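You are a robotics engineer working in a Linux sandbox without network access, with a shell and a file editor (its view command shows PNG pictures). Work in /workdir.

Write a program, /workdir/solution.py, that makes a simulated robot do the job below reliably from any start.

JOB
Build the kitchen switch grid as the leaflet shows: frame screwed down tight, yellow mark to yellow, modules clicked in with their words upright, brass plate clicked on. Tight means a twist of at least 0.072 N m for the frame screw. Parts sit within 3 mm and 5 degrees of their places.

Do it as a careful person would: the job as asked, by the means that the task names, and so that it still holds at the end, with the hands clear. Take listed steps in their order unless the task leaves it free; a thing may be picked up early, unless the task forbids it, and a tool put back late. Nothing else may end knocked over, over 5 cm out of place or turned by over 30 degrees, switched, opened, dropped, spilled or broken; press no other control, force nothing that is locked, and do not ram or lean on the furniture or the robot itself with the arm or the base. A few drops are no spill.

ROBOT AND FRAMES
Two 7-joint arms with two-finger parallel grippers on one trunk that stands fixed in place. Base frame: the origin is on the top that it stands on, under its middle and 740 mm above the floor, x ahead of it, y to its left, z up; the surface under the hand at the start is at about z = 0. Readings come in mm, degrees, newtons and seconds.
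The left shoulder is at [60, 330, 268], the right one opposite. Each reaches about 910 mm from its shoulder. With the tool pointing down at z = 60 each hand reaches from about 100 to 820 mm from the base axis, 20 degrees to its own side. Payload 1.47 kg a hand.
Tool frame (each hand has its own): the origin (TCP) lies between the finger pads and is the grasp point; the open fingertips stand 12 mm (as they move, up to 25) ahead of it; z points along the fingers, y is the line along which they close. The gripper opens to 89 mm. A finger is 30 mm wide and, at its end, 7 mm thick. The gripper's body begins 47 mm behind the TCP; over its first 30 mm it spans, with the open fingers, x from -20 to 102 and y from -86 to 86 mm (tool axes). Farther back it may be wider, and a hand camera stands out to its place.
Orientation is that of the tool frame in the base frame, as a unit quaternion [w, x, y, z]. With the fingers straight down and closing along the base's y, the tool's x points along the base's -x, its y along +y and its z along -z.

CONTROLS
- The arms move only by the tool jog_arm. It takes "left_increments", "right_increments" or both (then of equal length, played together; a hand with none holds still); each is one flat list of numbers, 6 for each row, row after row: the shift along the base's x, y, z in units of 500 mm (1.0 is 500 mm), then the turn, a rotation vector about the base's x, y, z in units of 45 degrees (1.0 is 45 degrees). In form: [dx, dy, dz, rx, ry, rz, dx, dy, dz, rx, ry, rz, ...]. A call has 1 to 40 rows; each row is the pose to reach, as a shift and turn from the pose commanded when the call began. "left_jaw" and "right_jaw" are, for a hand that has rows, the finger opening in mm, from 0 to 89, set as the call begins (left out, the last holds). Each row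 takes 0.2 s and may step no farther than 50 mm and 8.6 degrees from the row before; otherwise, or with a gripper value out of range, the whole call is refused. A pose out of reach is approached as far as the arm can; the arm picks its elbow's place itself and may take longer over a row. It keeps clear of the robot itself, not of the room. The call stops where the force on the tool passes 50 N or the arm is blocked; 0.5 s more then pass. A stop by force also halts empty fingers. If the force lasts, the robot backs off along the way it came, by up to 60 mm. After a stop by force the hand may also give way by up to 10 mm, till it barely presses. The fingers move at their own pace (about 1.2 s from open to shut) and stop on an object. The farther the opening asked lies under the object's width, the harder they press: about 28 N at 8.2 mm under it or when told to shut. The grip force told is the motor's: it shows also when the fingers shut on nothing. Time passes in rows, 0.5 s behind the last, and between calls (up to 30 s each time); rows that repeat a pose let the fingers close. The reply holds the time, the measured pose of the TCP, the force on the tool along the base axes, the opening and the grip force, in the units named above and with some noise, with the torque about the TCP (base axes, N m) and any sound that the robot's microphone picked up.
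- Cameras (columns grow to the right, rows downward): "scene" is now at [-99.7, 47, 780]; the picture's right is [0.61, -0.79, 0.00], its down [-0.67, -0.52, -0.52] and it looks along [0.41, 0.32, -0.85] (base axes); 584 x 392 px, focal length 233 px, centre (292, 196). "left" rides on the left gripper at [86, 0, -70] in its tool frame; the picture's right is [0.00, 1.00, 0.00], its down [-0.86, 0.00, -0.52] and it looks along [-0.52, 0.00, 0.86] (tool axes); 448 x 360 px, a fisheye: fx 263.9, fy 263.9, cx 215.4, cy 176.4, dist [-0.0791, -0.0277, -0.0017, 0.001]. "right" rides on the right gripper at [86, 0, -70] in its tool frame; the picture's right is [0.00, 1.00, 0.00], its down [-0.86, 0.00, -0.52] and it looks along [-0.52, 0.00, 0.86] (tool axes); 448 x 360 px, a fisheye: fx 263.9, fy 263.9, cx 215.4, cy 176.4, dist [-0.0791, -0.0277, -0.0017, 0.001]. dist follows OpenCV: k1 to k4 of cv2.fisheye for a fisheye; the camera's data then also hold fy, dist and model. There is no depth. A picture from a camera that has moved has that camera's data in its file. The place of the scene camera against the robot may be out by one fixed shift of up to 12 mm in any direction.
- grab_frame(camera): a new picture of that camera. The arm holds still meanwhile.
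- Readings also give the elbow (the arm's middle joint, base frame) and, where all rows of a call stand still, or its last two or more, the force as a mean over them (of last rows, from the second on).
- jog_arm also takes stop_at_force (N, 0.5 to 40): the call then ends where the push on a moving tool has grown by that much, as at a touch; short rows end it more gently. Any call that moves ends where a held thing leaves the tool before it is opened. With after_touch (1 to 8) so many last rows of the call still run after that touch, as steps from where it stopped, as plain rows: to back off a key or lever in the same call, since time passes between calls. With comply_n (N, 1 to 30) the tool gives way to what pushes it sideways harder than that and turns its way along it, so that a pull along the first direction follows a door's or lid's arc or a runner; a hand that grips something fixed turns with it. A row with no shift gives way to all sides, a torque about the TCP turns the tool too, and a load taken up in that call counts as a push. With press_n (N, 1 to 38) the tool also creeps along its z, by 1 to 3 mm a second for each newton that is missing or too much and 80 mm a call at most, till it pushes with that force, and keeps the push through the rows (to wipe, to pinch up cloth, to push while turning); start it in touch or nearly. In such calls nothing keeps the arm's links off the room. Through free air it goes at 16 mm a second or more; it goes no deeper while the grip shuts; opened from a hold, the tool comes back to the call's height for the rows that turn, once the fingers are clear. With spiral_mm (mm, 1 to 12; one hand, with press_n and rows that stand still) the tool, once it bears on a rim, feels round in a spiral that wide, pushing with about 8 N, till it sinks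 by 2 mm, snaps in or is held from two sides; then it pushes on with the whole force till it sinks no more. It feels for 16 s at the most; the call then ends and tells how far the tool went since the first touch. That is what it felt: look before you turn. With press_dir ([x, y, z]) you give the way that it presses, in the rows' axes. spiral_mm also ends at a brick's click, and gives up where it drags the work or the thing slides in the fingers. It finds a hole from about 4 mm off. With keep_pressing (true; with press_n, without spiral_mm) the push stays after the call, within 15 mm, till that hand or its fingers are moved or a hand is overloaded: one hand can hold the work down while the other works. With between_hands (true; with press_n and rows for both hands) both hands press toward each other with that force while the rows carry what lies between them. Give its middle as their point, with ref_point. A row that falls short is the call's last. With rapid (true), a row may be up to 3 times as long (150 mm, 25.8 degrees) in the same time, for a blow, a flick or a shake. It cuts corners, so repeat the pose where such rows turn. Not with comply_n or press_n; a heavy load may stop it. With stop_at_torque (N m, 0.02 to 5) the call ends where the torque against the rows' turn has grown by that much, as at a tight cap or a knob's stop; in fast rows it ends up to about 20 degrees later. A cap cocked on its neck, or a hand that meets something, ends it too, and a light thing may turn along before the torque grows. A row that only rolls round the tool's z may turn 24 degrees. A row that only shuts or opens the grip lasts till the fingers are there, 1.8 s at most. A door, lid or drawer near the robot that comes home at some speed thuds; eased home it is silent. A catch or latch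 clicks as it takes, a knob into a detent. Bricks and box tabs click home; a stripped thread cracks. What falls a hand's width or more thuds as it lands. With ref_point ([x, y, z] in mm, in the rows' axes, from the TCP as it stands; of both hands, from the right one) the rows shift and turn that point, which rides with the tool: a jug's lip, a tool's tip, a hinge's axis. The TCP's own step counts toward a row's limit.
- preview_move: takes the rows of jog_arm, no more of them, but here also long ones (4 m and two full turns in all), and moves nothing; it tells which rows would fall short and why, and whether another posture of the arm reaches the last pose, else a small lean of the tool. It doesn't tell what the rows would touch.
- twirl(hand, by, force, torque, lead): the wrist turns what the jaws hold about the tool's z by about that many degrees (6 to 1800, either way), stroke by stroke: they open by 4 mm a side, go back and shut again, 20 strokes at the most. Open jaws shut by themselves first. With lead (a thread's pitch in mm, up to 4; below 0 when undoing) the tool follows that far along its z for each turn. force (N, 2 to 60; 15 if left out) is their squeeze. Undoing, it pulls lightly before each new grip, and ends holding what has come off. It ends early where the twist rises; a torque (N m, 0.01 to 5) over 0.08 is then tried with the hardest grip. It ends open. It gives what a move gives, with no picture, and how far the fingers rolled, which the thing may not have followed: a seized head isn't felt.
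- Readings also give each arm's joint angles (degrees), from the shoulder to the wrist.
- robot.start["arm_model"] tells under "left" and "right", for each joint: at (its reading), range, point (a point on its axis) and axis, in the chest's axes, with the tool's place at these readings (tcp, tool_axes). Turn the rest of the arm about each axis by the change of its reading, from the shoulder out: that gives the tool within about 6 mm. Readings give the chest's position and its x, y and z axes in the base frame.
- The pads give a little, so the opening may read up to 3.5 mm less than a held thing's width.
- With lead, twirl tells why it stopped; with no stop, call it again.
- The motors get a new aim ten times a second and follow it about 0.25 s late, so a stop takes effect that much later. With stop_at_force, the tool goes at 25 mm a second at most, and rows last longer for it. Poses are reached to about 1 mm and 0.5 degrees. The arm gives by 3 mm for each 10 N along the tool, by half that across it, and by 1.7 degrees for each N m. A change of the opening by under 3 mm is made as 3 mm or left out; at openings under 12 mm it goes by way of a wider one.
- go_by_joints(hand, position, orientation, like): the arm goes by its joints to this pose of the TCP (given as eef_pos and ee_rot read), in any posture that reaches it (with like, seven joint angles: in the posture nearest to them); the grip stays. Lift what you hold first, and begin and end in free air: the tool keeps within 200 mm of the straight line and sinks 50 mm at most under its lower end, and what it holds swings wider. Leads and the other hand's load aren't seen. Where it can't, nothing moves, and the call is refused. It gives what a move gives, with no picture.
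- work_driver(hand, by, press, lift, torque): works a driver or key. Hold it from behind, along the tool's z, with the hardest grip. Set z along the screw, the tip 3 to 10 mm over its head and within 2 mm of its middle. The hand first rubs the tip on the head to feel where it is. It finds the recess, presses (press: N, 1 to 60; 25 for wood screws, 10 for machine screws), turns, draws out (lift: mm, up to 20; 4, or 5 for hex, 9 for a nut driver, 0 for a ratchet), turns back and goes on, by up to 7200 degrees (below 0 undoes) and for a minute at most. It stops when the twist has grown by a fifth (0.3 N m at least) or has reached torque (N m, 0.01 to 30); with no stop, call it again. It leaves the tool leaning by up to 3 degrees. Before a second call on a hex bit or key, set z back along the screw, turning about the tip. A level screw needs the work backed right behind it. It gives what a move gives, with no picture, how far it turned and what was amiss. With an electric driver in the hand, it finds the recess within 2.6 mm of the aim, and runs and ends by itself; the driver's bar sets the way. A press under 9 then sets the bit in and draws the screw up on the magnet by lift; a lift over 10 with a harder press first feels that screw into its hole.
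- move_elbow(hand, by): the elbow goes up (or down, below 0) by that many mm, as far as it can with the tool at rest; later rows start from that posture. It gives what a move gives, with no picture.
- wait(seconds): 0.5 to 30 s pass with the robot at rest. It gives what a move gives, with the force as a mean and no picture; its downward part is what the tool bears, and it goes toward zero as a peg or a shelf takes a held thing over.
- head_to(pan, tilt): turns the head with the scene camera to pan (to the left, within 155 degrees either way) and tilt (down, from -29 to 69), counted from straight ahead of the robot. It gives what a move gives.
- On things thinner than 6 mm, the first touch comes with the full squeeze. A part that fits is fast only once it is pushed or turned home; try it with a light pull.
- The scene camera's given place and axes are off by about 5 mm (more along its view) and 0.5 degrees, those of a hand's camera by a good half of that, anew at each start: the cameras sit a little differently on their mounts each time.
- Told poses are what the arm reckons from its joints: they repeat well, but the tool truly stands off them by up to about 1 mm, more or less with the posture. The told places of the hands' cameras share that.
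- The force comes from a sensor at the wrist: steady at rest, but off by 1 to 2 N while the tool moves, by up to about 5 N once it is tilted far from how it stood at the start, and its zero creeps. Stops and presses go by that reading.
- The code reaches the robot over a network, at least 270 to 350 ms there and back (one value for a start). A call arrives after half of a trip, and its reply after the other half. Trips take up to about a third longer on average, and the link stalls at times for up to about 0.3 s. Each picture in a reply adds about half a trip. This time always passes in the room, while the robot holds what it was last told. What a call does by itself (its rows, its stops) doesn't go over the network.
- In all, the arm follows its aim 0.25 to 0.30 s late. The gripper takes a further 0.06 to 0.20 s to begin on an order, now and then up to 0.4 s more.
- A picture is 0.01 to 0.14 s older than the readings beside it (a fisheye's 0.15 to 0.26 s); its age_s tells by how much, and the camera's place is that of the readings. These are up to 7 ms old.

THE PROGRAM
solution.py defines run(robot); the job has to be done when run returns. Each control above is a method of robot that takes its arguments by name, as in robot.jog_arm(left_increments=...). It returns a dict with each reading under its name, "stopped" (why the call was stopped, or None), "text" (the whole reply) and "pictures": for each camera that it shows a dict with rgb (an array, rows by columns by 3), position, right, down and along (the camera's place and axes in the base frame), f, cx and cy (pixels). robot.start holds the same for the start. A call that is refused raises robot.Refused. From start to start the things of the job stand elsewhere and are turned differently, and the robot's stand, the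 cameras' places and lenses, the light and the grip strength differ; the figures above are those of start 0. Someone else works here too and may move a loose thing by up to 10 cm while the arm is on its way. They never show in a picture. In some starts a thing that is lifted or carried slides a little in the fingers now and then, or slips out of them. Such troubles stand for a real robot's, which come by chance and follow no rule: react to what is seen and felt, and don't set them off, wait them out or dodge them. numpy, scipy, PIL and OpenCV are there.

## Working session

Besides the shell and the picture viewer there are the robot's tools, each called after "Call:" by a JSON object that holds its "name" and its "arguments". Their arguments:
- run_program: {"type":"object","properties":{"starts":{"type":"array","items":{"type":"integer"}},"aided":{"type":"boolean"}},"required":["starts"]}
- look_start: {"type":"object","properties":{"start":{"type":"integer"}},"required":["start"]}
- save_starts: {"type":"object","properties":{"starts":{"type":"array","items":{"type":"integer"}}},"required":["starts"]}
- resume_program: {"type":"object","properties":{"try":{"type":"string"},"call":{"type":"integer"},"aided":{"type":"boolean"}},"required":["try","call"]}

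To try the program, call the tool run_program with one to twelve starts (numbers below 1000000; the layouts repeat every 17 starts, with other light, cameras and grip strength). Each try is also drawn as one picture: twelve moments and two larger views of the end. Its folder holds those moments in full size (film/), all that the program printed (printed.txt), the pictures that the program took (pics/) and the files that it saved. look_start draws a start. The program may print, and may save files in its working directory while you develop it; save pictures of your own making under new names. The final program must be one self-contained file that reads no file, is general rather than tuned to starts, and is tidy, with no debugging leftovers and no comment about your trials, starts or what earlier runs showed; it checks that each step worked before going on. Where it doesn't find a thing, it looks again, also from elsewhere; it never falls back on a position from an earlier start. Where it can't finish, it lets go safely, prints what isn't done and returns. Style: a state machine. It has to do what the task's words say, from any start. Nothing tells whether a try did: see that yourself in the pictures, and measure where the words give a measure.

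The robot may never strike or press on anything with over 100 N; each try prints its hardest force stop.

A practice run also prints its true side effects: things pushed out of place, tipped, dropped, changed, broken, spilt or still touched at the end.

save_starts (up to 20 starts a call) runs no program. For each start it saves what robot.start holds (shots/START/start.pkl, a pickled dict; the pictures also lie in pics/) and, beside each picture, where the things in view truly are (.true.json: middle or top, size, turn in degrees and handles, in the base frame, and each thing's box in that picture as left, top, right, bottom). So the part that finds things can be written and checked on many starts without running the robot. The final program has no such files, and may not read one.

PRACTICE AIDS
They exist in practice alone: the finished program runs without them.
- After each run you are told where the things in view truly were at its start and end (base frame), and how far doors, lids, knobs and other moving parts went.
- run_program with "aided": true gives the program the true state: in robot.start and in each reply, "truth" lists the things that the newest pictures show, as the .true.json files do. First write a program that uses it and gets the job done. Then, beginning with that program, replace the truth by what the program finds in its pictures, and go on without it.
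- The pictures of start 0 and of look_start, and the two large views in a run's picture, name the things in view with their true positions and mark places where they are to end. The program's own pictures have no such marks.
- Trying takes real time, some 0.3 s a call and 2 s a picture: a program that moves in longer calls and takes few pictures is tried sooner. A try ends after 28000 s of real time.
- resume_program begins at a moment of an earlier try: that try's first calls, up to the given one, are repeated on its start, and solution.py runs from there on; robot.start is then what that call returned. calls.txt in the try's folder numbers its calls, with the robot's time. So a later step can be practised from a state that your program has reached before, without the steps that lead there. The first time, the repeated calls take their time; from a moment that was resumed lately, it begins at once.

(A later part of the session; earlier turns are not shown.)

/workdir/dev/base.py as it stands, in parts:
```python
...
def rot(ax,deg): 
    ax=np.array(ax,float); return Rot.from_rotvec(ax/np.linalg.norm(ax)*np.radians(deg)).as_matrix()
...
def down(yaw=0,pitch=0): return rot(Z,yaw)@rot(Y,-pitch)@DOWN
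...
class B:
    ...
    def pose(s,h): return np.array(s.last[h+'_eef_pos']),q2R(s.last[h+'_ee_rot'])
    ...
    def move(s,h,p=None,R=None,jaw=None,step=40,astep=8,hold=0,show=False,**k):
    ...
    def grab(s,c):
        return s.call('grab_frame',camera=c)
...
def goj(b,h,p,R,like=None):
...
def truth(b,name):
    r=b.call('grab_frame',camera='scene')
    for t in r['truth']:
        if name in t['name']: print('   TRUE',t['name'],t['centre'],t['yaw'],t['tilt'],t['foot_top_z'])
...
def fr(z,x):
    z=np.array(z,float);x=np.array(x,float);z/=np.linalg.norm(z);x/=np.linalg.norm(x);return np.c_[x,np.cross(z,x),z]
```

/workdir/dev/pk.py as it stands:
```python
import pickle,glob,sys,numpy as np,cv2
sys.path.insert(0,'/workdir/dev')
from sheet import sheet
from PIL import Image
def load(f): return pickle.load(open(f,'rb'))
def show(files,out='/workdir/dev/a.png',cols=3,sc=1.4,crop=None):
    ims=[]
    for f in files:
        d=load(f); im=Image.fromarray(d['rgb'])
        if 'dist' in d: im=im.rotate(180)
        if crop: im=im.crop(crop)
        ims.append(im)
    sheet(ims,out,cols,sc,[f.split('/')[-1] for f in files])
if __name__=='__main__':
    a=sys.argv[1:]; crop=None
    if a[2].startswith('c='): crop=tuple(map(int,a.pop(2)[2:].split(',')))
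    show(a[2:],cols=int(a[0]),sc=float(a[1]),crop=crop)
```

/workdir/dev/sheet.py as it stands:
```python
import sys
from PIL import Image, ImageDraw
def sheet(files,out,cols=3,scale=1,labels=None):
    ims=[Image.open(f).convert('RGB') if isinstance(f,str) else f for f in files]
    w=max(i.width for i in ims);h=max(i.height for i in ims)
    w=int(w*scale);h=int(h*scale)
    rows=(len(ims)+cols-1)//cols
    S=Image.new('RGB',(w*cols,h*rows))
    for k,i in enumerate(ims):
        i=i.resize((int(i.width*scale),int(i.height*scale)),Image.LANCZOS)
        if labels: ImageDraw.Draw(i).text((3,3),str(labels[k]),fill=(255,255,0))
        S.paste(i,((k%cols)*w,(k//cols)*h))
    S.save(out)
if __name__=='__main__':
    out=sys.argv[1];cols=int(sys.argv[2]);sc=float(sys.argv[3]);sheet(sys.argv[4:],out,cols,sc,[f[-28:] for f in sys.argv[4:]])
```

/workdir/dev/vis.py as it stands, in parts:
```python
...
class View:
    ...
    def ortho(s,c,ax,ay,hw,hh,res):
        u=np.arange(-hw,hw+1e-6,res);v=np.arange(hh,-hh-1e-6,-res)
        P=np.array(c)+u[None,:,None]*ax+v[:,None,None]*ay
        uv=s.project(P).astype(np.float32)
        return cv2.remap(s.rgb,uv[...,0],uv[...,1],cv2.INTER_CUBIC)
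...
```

View /workdir/dev/a.png

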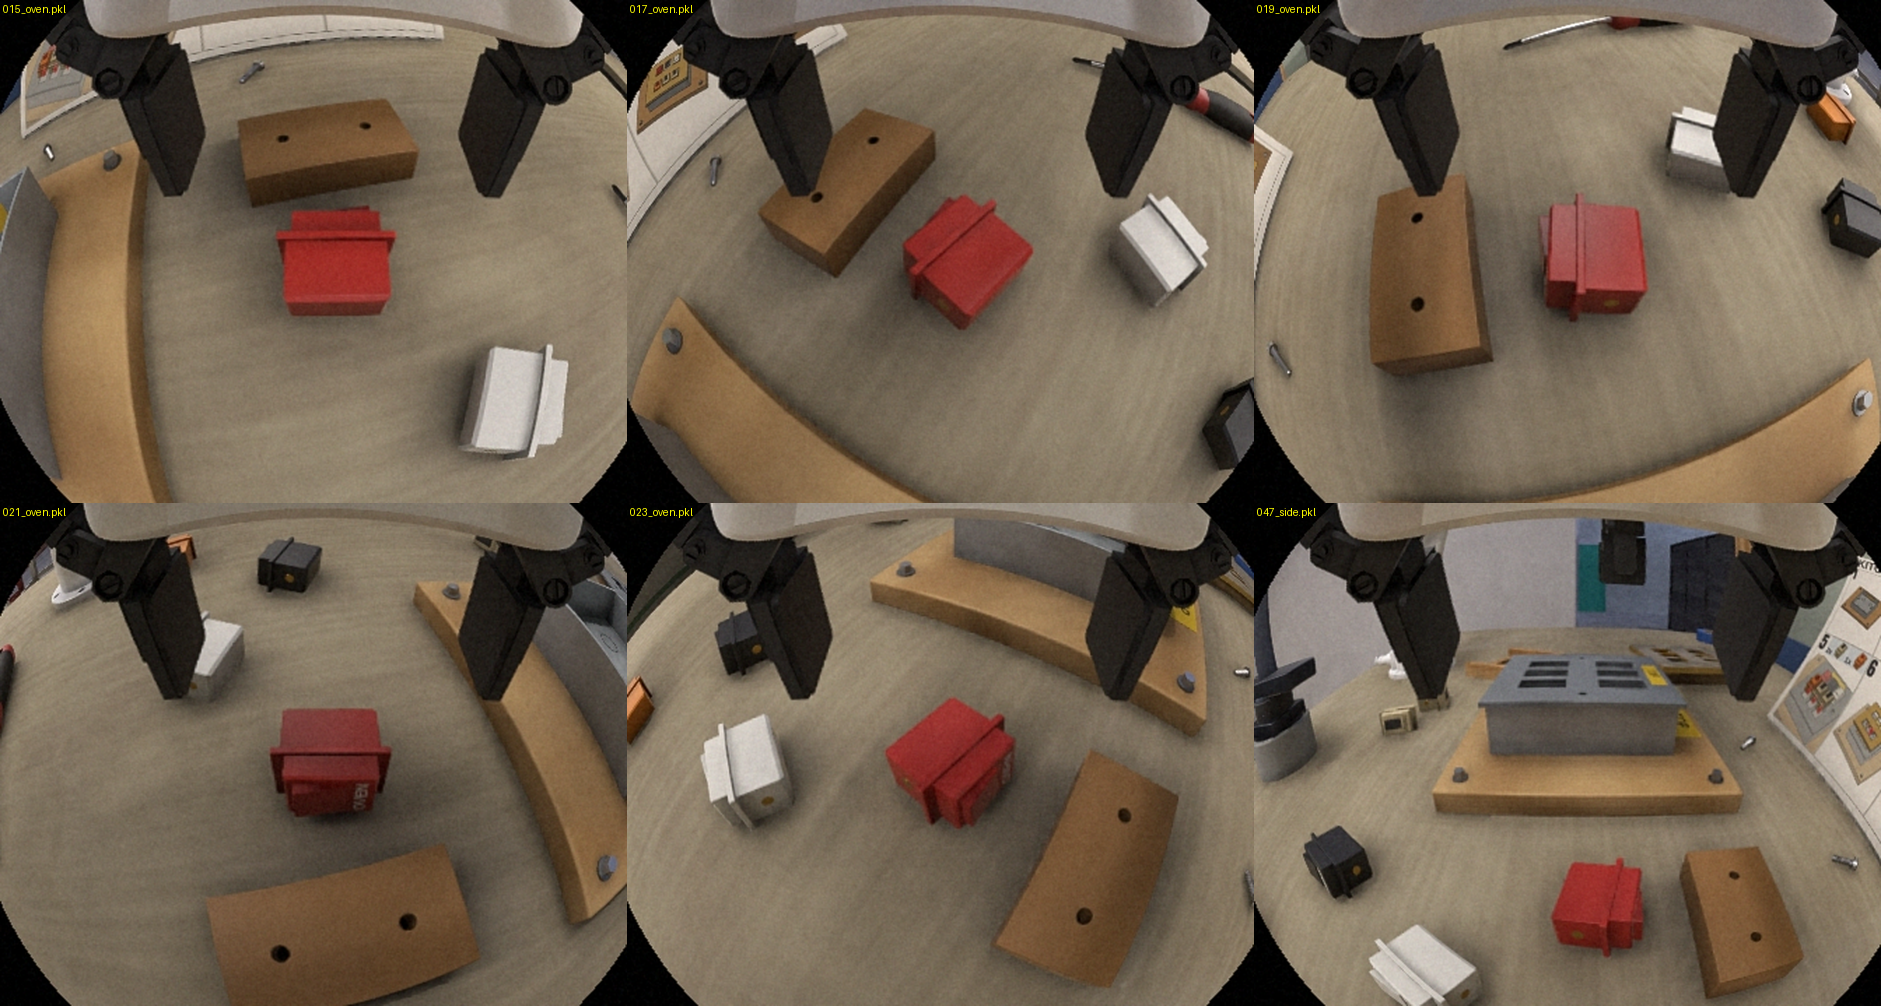

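```bash
cd /workdir && cat > dev/e11.py <<'E'
def mod(b,c,yaw,target,Byaw,tag):
    a=rot(Z,yaw)@X;g=np.array([c[0],c[1],0])-18*a
    goj(b,'right',g+[0,0,150],down(yaw))
    b.move('right',g+[0,0,60],jaw=52,hold=2);b.grab('right','pre'+tag)
    b.move('right',g+[0,0,26],step=4,stop_at_force=3,tag='down')
    b.move('right',jaw=0,hold=5,tag='grip');b.grab('right','held'+tag)
    zt=b.pose('right')[0][2]
    b.move('right',d=[0,0,130])
    H=np.array([300,-20,220.])
    RA=rot(X,-7)@fr([0,1,-1],[0,-1,-1]);RB=fr([0,-1,-1],[0,1,-1])
    goj(b,'right',H-RA@[-18,0,zt-13.5],RA)
    goj(b,'left',H-RB[:,2]*85,RB)
    b.move('left',jaw=46,hold=4);b.grab('left','B'+tag)
    b.move('left',H-RB[:,2]*45);b.grab('left','B'+tag)
    b.move('left',H-RB[:,2]*27.5,step=3,stop_at_force=3);b.grab('left','B'+tag)
    b.move('left',jaw=0,hold=5,tag='Bgrip')
    b.move('right',jaw=52,hold=4,tag='Aopen')
    b.move('right',d=-RA[:,2]*100);b.grab('left','B'+tag)
    goj(b,'right',[340,-170,130],rot(X,30)@down(90))
    goj(b,'left',np.r_[target,160],down(Byaw))
    b.move('left',np.r_[target,118],hold=2);b.grab('left','over'+tag);b.grab('right','side'+tag)
    b.move('left',np.r_[target,85],step=1.5,stop_at_force=3,tag='touch');b.grab('right','side'+tag)
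def run(robot):
    b=B(robot)
    b.move('left',d=[0,150,100])
    b.move('right',d=[0,0,100])
    mod(b,(354,-154),-14,(371,81),90,'oven');truth(b,'oven')
    b.move('left',hold=2,press_n=10,spiral_mm=3,tag='spiral');b.grab('right','side');truth(b,'oven')
    b.move('left',hold=8,press_n=20,tag='press');b.grab('right','side');truth(b,'oven')
    b.move('left',hold=8,press_n=36,tag='press');b.grab('right','side');truth(b,'oven')
    b.move('left',jaw=44,hold=4)
    b.move('left',d=[0,0,60]);b.grab('left','done');b.grab('right','side');truth(b,'oven')
E
cat dev/base.py dev/e11.py > solution.py
```

```text
(no output)
```

Call:
{"name": "resume_program", "arguments": {"try": "005_start1", "call": 47, "aided": true}}

```text
start 1: the program ran to its end; ended at 158 s after 43 calls; force stops 0; side effects: none; picture: runs/018_start1/film.png
truly, at the start (base frame, mm): grid frame middle [241.0, 287.0, 28.0], turned -120.0 degrees; frame screw middle [501.0, 34.0, 3.0], turned -77.0 degrees; frame screw middle [517.0, -137.0, 3.0], turned 74.0 degrees; oven switch middle [350.0, -153.0, 13.0], turned 166.0 degrees; hob switch middle [193.0, -143.0, 13.0], turned 61.0 degrees; fridge switch middle [274.0, -203.0, 13.0], turned 59.0 degrees; neon indicator middle [124.0, -232.0, 13.0], turned -4.0 degrees; fuse module middle [146.0, 70.0, 12.0], turned 107.0 degrees; fuse module middle [163.0, 138.0, 12.0], turned -167.0 degrees; brass cover plate middle [505.0, 286.0, 27.0], turned -80.0 degrees; batten rest middle [505.0, 286.0, 11.0], turned -80.0 degrees; screw block middle [415.0, -165.0, 10.0], turned -90.0 degrees; batten rest middle [241.0, 287.0, 11.0], turned -120.0 degrees; leaflet middle [655.0, -104.0, 133.0], turned -91.0 degrees;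 cross screwdriver middle [266.0, -390.0, 15.0], turned 17.0 degrees
truly, at the end (base frame, mm): grid frame middle [341.0, 50.0, 56.0], turned -90.0 degrees; frame screw middle [501.0, 34.0, 3.0], turned -77.0 degrees; frame screw middle [517.0, -137.0, 3.0], turned 74.0 degrees; oven switch middle [372.0, 81.0, 59.0], turned 90.0 degrees; hob switch middle [193.0, -143.0, 13.0], turned 61.0 degrees; fridge switch middle [274.0, -203.0, 13.0], turned 59.0 degrees; neon indicator middle [124.0, -232.0, 13.0], turned -4.0 degrees; fuse module middle [146.0, 70.0, 12.0], turned 107.0 degrees; fuse module middle [163.0, 138.0, 12.0], turned -167.0 degrees; brass cover plate middle [505.0, 286.0, 27.0], turned -80.0 degrees; screw block middle [415.0, -165.0, 10.0], turned -90.0 degrees; cross screwdriver middle [266.0, -390.0, 15.0], turned 17.0 degrees; batten rest middle [241.0, 287.0, 11.0], turned -120.0 degrees; batten rest middle [505.0, 286.0, 11.0], turned -80.0 degrees; leaflet middle [655.0, -104.0, 133.0], turned -91.0 degrees
 -149.6, 156.2] [-0.5  0.   0.2] F [-0.1, 0.1, 0.0] T [-0.01, -0.01, 0.0] w 36.0 27.7  
10 goj right [300.  -42.1 219.1] [300.2, -42.1, 218.7] like [ 49. -34. -10. 159.  41.  36. 100.] got [ 47. -33.  -8. 158.  43.  37.  99.] None 110.1
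11 goj left [300.   40.1 280.1] [299.9, 40.1, 280.0] like [ 48. -40. -11. 156.  42.  42. 101.] got [ 46. -40. -10. 156.  44.  43. 100.] None 112.8
12  l [299.9, 40.2, 279.9] [ 0.   0.1 -0.1] F [0.1, -0.1, -0.2] T [0.0, 0.01, 0.0] w 45.6 0.1  
14  l [299.7, 11.9, 252.0] [-0.3  0.1  0.2] F [0.1, 0.1, -0.4] T [-0.05, 0.01, 0.01] w 45.6 0.0  
16  l [300.5, -0.3, 239.6] [0.5 0.3 0.2] F [0.1, 0.0, -0.5] T [-0.05, 0.01, 0.0] w 45.6 0.1  
18 Bgrip l [300.0, -0.2, 239.7] [0.  0.4 0.3] F [-0.7, -0.2, -0.1] T [0.34, 0.01, 0.16] w 31.9 27.4  
19 Aopen r [300.3, -42.0, 219.5] [0.1 0.1 0.8] F [-0.8, 0.8, 0.9] T [-0.18, -0.1, -0.07] w 52.0 0.0  
20  r [299.7, -104.2, 298.0] [-0.5 -0.5  0.5] F [-0.5, 0.3, 1.1] T [-0.14, -0.06, -0.04] w 52.0 0.1  
22 goj right [ 340 -170  130] [339.5, -170.3, 129.9] like [ 22. -24.  -6. 162.  42.  41.  74.] got [ 21. -24.  -6. 162.  42.  42.  74.] None 128.0
23 goj left [371  81 160] [371.0, 81.3, 159.5] like [ 39.  -8.   0. 138.  -0.  50. -51.] got [ 39.  -8.  -0. 138.   0.  50. -51.] None 132.0
24  l [370.8, 80.8, 118.6] [-0.2 -0.2  0.6] F [-0.2, -0.1, -0.1] T [0.02, -0.03, 0.01] w 31.9 28.1  
27 touch l [371.3, 80.6, 113.3] [ 0.3 -0.4 28.3] F [-0.1, 0.1, 0.2] T [0.0, -0.02, 0.01] w 31.9 28.0 stopped in row 6 (left hand): the force on the tool changed by as much 
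   TRUE oven switch [372.0, 79.0, 81.0] 90.0 0 [62.0, 101.0]
30 spiral l [371.6, 83.6, 98.5] [  0.3   3.  -14.8] F [-0.6, 0.1, 0.7] T [0.01, 0.0, -0.01] w 31.9 28.6 stopped in row 3 (left hand): it sank and bears again, or is held from ['the left tool went since the first touch: [-0.6, 3.7, -14.9]']
   TRUE oven switch [372.0, 81.0, 66.0] 89.0 1 [47.0, 86.0]
33 press l [371.9, 82.7, 97.1] [ 0.3 -0.9 -1.4] F [-8.5, 6.2, 20.4] T [0.34, 0.22, 0.1] w 31.9 27.7  
   TRUE oven switch [372.0, 81.0, 65.0] 90.0 1 [45.0, 85.0]
36 press l [371.9, 82.1, 89.7] [ 0.  -0.6 -7.4] F [-14.3, 9.5, 35.9] T [0.23, 0.38, 0.07] w 31.9 28.2  ['heard: snap']
   TRUE oven switch [372.0, 81.0, 59.0] 90.0 0 [40.0, 79.0]
39  l [371.8, 82.2, 89.4] [-0.1  0.1 -0.3] F [0.0, -0.1, -0.2] T [0.01, 0.0, 0.0] w 43.9 0.1  
40  l [371.1, 84.0, 133.4] [ -0.8   1.9 -16.3] F [-0.1, -0.1, -0.1] T [0.01, -0.02, 0.01] w 43.9 0.0  
   TRUE oven switch [372.0, 81.0, 59.0] 90.0 0 [40.0, 79.0]
```

```bash
cd /workdir/dev && python3 pk.py 4 1.05 ../runs/018_start1/*.pkl; head -12 ../runs/018_start1/printed.txt | cut -c1-200
```

```text
1  l [370.0, 200.2, 263.5] [ 0.6  0.9 -0.1] F [-0.2, -0.4, 0.1] T [0.05, -0.04, 0.01] w 49.6 0.1  
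2  r [339.8, -151.0, 229.9] [-0.5 -0.6  0.5] F [-0.5, 0.7, 0.8] T [-0.14, -0.07, -0.04] w 88.3 0.1  
3 goj right [ 336.5 -149.6  150. ] [336.5, -150.0, 149.7] like [  33.  -21.   -0.  152.    0.   50. -133.] got [  34.  -21.   -1.  152.   -1.   50. -132.] None 94.5
4  r [336.3, -149.3, 59.8] [-0.2  0.3 -0.2] F [-0.1, 0.0, 0.3] T [-0.01, -0.01, 0.0] w 51.6 0.0  
6 down r [336.5, -149.3, 26.0] [-0.   0.3  0. ] F [-0.1, 0.2, 0.0] T [-0.03, -0.02, 0.0] w 51.6 0.2  
7 grip r [336.8, -149.2, 26.4] [0.3 0.4 0.4] F [0.1, 0.1, 0.4] T [-0.03, 0.02, 0.0] w 36.0 27.8  
9  r [336.0, -149.6, 156.2] [-0.5  0.   0.2] F [-0.1, 0.1, 0.0] T [-0.01, -0.01, 0.0] w 36.0 27.7  
10 goj right [300.  -42.1 219.1] [300.2, -42.1, 218.7] like [ 49. -34. -10. 159.  41.  36. 100.] got [ 47. -33.  -8. 158.  43.  37.  99.] None 110.1
11 goj left [300.   40.1 280.1] [299.9, 40.1, 280.0] like [ 48. -40. -11. 156.  42.  42. 101.] got [ 46. -40. -10. 156.  44.  43. 100.] None 112.8
12  l [299.9, 40.2, 279.9] [ 0.   0.1 -0.1] F [0.1, -0.1, -0.2] T [0.0, 0.01, 0.0] w 45.6 0.1  
14  l [299.7, 11.9, 252.0] [-0.3  0.1  0.2] F [0.1, 0.1, -0.4] T [-0.05, 0.01, 0.01] w 45.6 0.0  
16  l [300.5, -0.3, 239.6] [0.5 0.3 0.2] F [0.1, 0.0, -0.5] T [-0.05, 0.01, 0.0] w 45.6 0.1  
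```

View /workdir/dev/a.png

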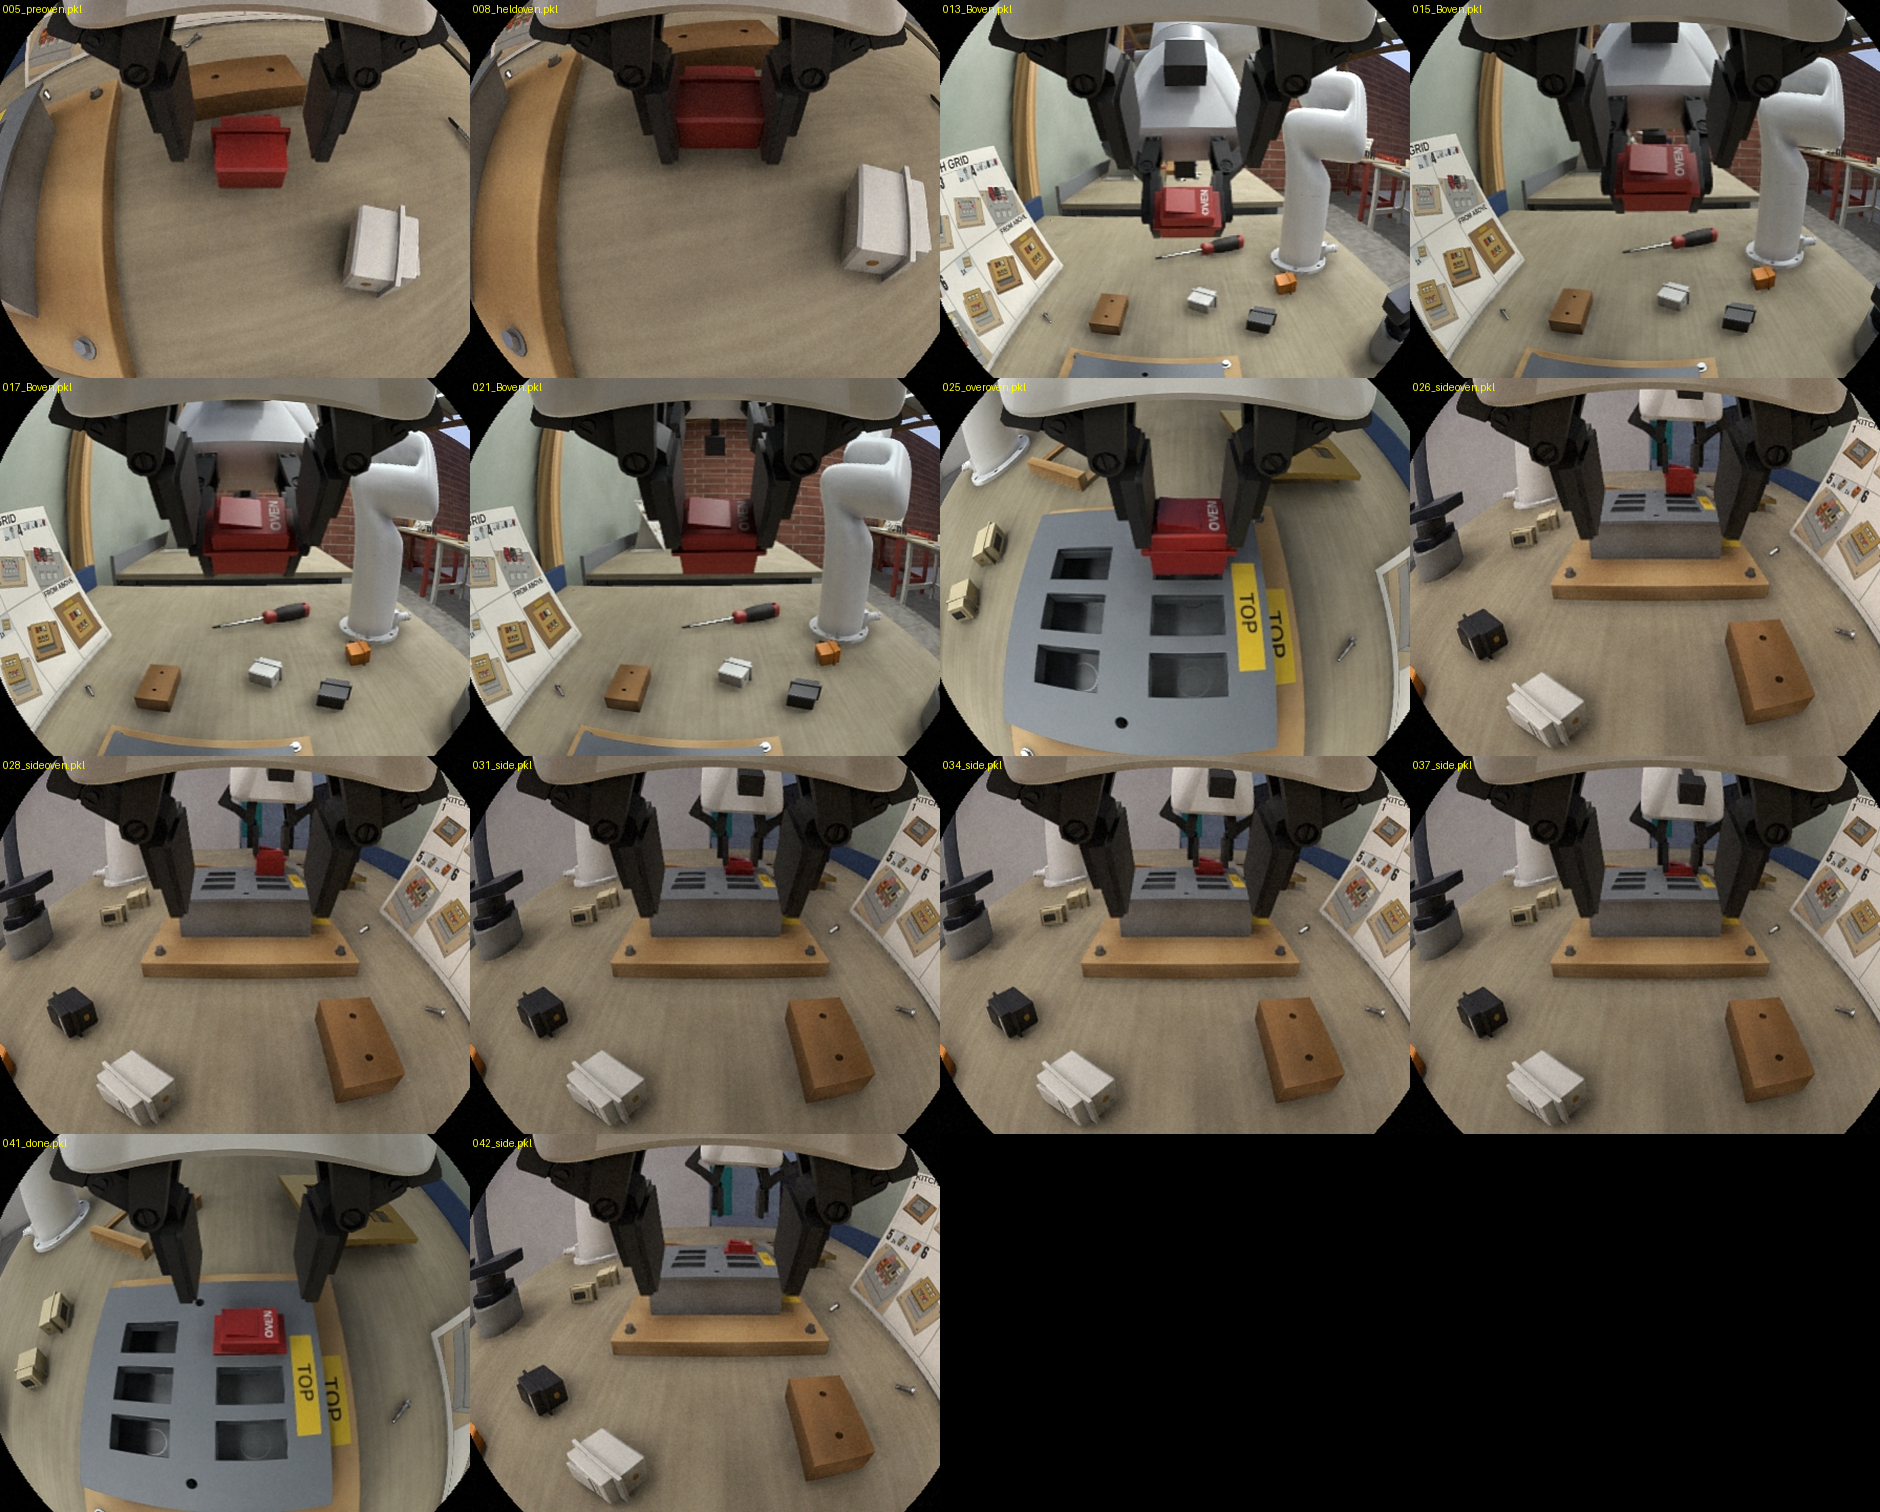

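```bash
cd /workdir/dev && cat > lay.py <<'E'
from vis import *
import pickle
def things(s):
    out={}
    for c in ('scene','left','right'):
        for t in json.load(open(f'/workdir/shots/{s}/pics/000_{c}.true.json'))['things']:
            out[(t['name'],tuple(t['centre']))]=t
    return list(out.values())
if __name__=='__main__':
  ims=[]
  for s in range(17):
    st=pickle.load(open(f'../shots/{s}/start.pkl','rb'))
    v=View(st['pictures']['scene']);res=2.8
    im=v.ortho([400,0,15],-Y,X,700,520,res).copy()
    def px(p): return tuple(np.int32([(700-p[1])/res,(920-p[0])/res]))
    for t in things(s):
        a=np.radians(t['yaw']);ax=np.array([np.cos(a),np.sin(a)]);ay=np.array([-np.sin(a),np.cos(a)])
        w,l=t['size'][0]/2,t['size'][1]/2
        if t['tilt']>45: w=t['size'][2]/2
        c=np.array(t['centre'][:2])
        col=(255,0,255) if 'frame screw' in t['name'] else (0,255,0)
        cv2.polylines(im,[np.array([px(c+i*w*ax+j*l*ay) for i,j in((1,1),(1,-1),(-1,-1),(-1,1))])],True,col,1)
        if t['size'][1]==42: cv2.line(im,px(c),px(c-45*ax),(255,255,0),1)
    for y in(330,-330):
        cv2.circle(im,px((60,y)),int(60/res),(0,0,255),1);cv2.circle(im,px((60,y)),int(185/res),(0,0,255),1)
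    cv2.circle(im,px((0,0)),int(45/res),(0,0,255),1)
    ims.append(Image.fromarray(im))
  sheet(ims[:9],'a.png',3,1.3,list(range(9)));sheet(ims[9:],'b.png',3,1.3,list(range(9,17)))
E
python3 lay.py
```

```text
(no output)
```

View /workdir/dev/a.png

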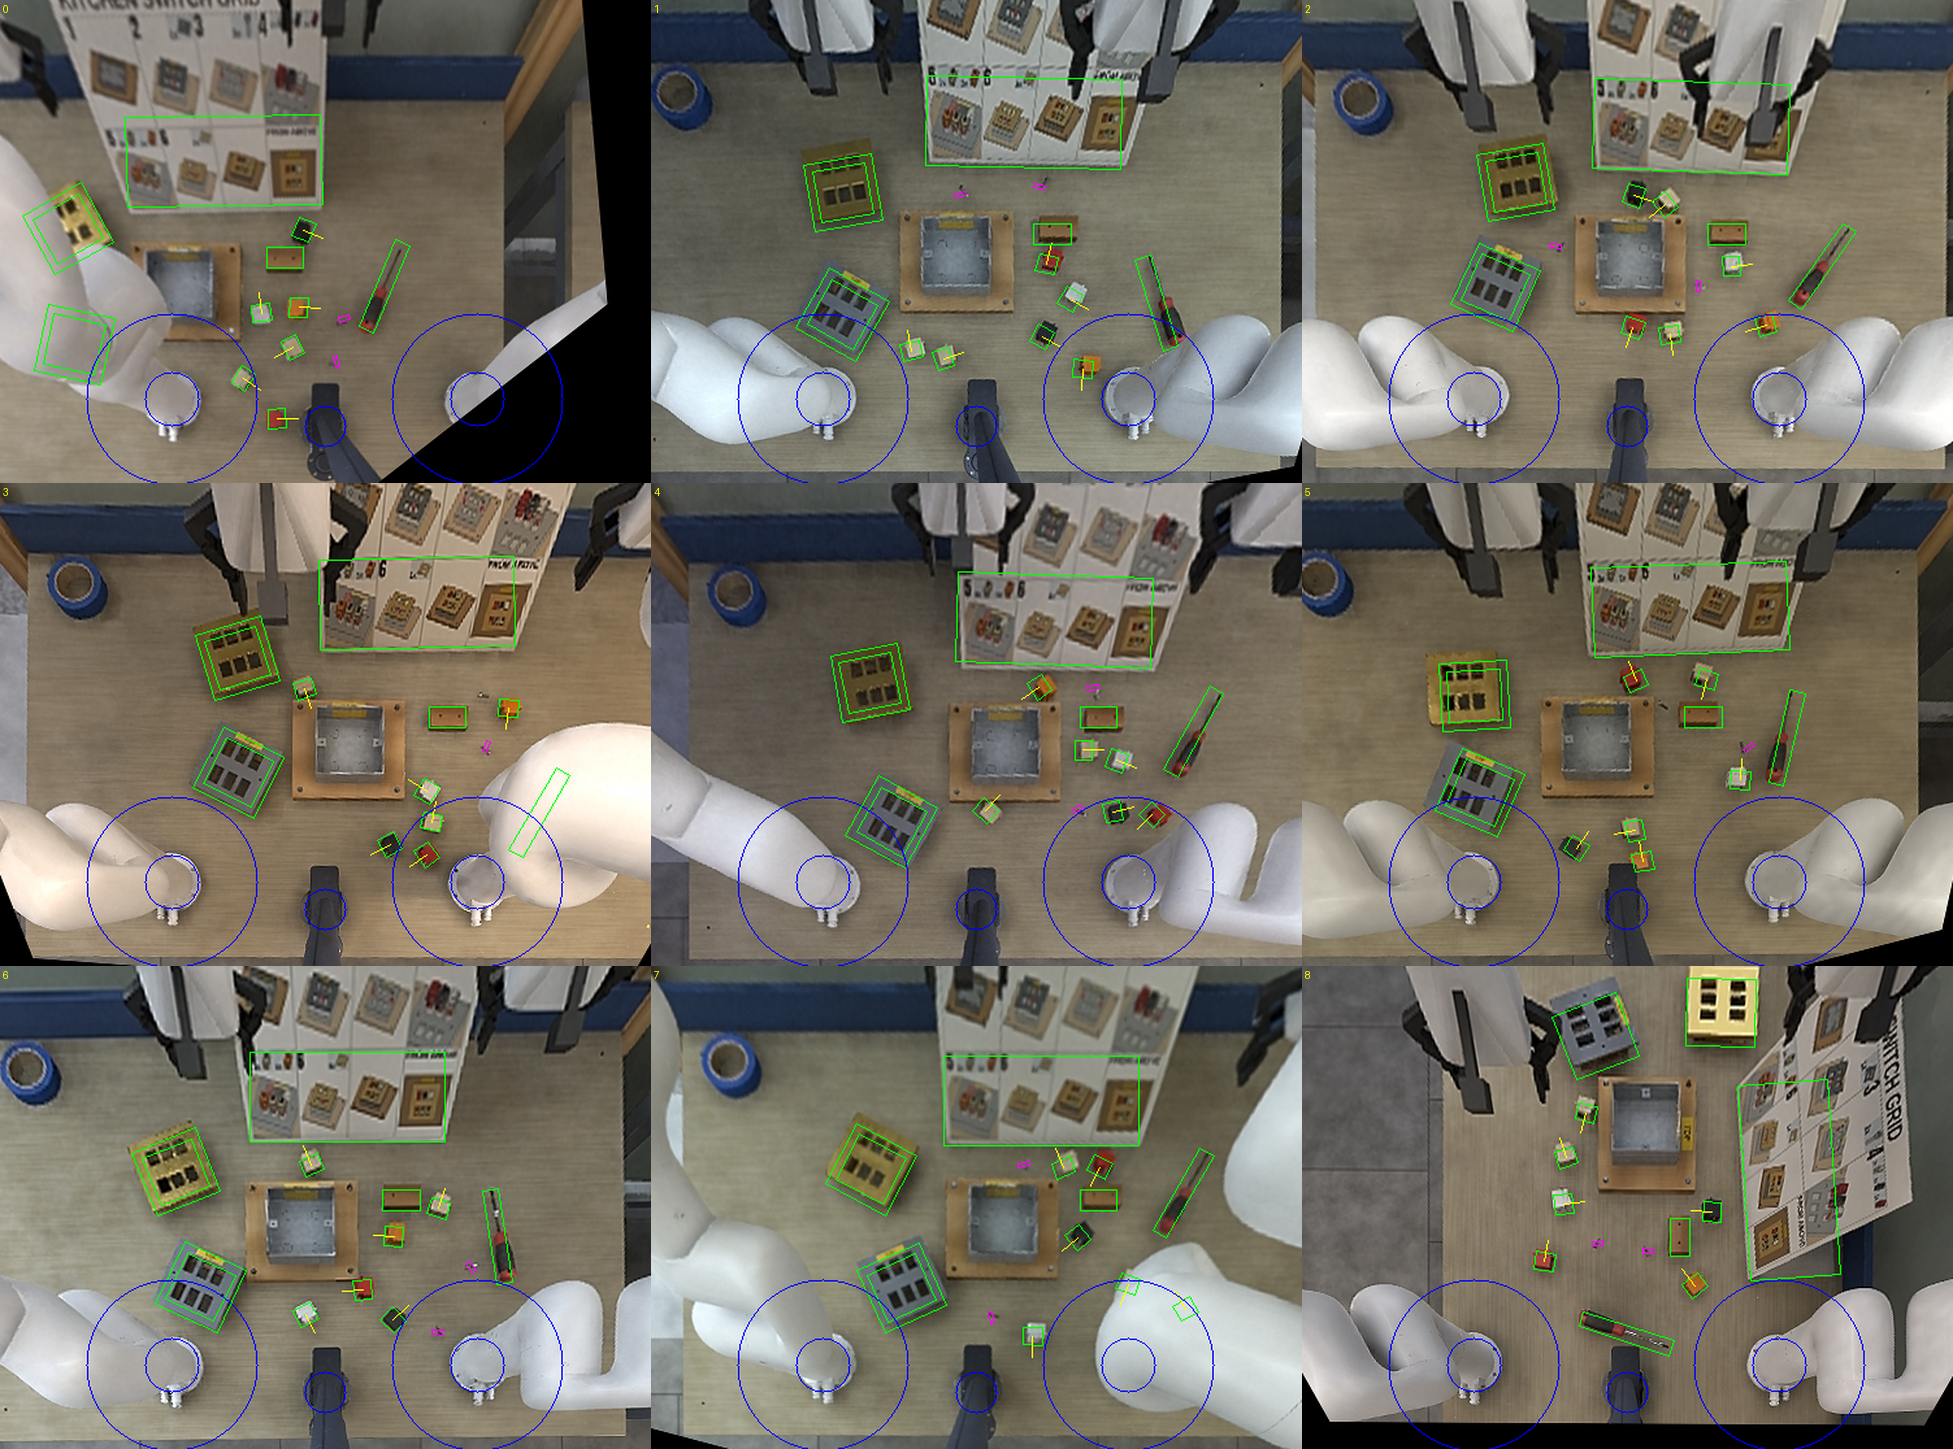

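View /workdir/dev/b.png

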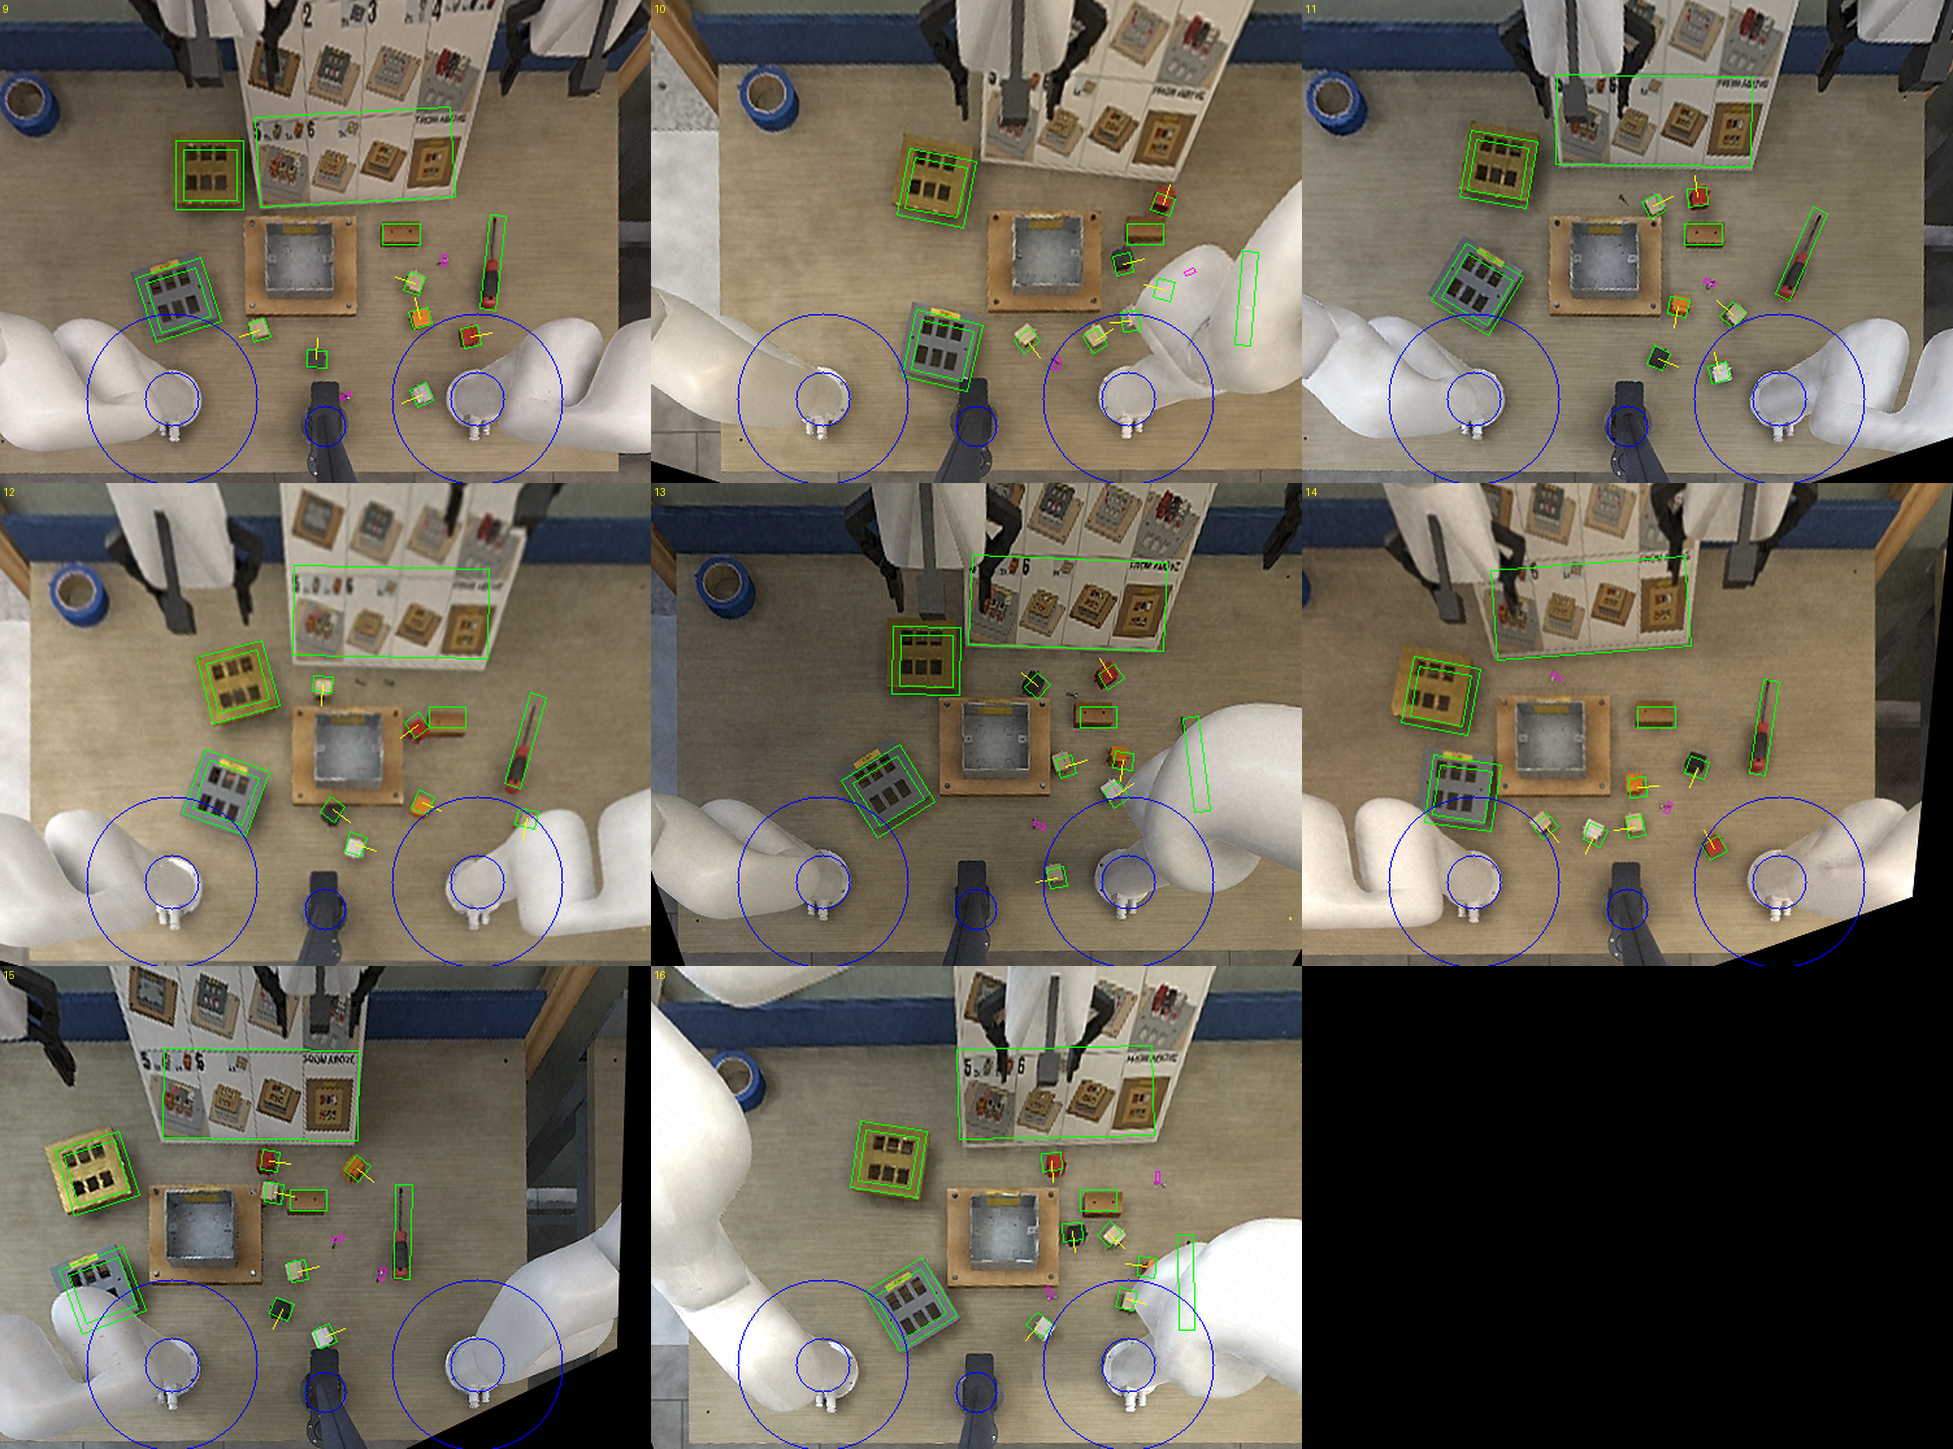

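```bash
cd /workdir && tail -1 runs/018_start1/calls.txt && cat > dev/e12.py <<'E'
import io,contextlib
def mod(b,A,c,yaw,target,Byaw,tag):
    Bh='left' if A=='right' else 'right'; s=1 if A=='right' else -1
    a=rot(Z,yaw)@X;g=np.array([c[0],c[1],0])-(18-3)*a
    with contextlib.redirect_stdout(io.StringIO()):
        goj(b,Bh,[330,300*s,250],down(0))
        if not goj(b,A,g+[0,0,150],down(yaw)): return
        b.move(A,g+[0,0,60],jaw=52,hold=2);b.grab(A,'pre'+tag)
        b.move(A,g+[0,0,26],step=4,stop_at_force=3,tag='down')
        b.move(A,jaw=0,hold=5,tag='grip')
        zt=b.pose(A)[0][2]
        b.move(A,d=[0,0,130])
        H=np.array([300,-20,220.])
        RA=rot(X,-7*s)@fr([0,s,-1],[0,-s,-1]);RB=fr([0,-s,-1],[0,s,-1])
        goj(b,A,H-RA@[-18,0,zt-13.5],RA)
        goj(b,Bh,H-RB[:,2]*85,RB)
        b.move(Bh,jaw=46,hold=4);b.grab(Bh,'B'+tag)
        b.move(Bh,H-RB[:,2]*45);b.grab(Bh,'B'+tag)
        b.move(Bh,H-RB[:,2]*27.5,step=3,stop_at_force=3)
        b.move(Bh,jaw=0,hold=5,tag='Bgrip')
        b.move(A,jaw=52,hold=4,tag='Aopen')
        b.move(A,d=-RA[:,2]*100)
        goj(b,A,[330,-300*s,250],down(0))
        goj(b,Bh,np.r_[target,160],down(Byaw))
        b.move(Bh,np.r_[target,120],hold=2);b.grab(Bh,'over'+tag)
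    b.move(Bh,np.r_[target,85],step=1.5,stop_at_force=3,tag='touch')
    b.move(Bh,hold=2,press_n=8,spiral_mm=3,tag='spiral')
    b.move(Bh,hold=4,press_n=5,comply_n=2,tag='ease')
    b.move(Bh,hold=10,press_n=37,comply_n=3,tag='press')
    b.move(Bh,jaw=44,hold=4)
    b.move(Bh,d=[0,0,80]);truth(b,tag[:3])
def run(robot):
    b=B(robot)
    b.move('left',d=[0,0,100]);b.move('right',d=[0,0,100])
    mod(b,'right',(193,-143),61+180,(371,50),90,'hob')
    mod(b,'right',(274,-203),59+180,(371,19),90,'fridge')
    mod(b,'left',(124,-232),176,(309,81),-90,'neon')
    mod(b,'right',(146,70),287,(309,50),90,'fuse1')
    mod(b,'right',(163,138),13,(309,19),90,'fuse2')
    b.grab('left','done')
E
cat dev/base.py dev/e12.py > solution.py
```

```text
90 157.5 s grab_frame
```

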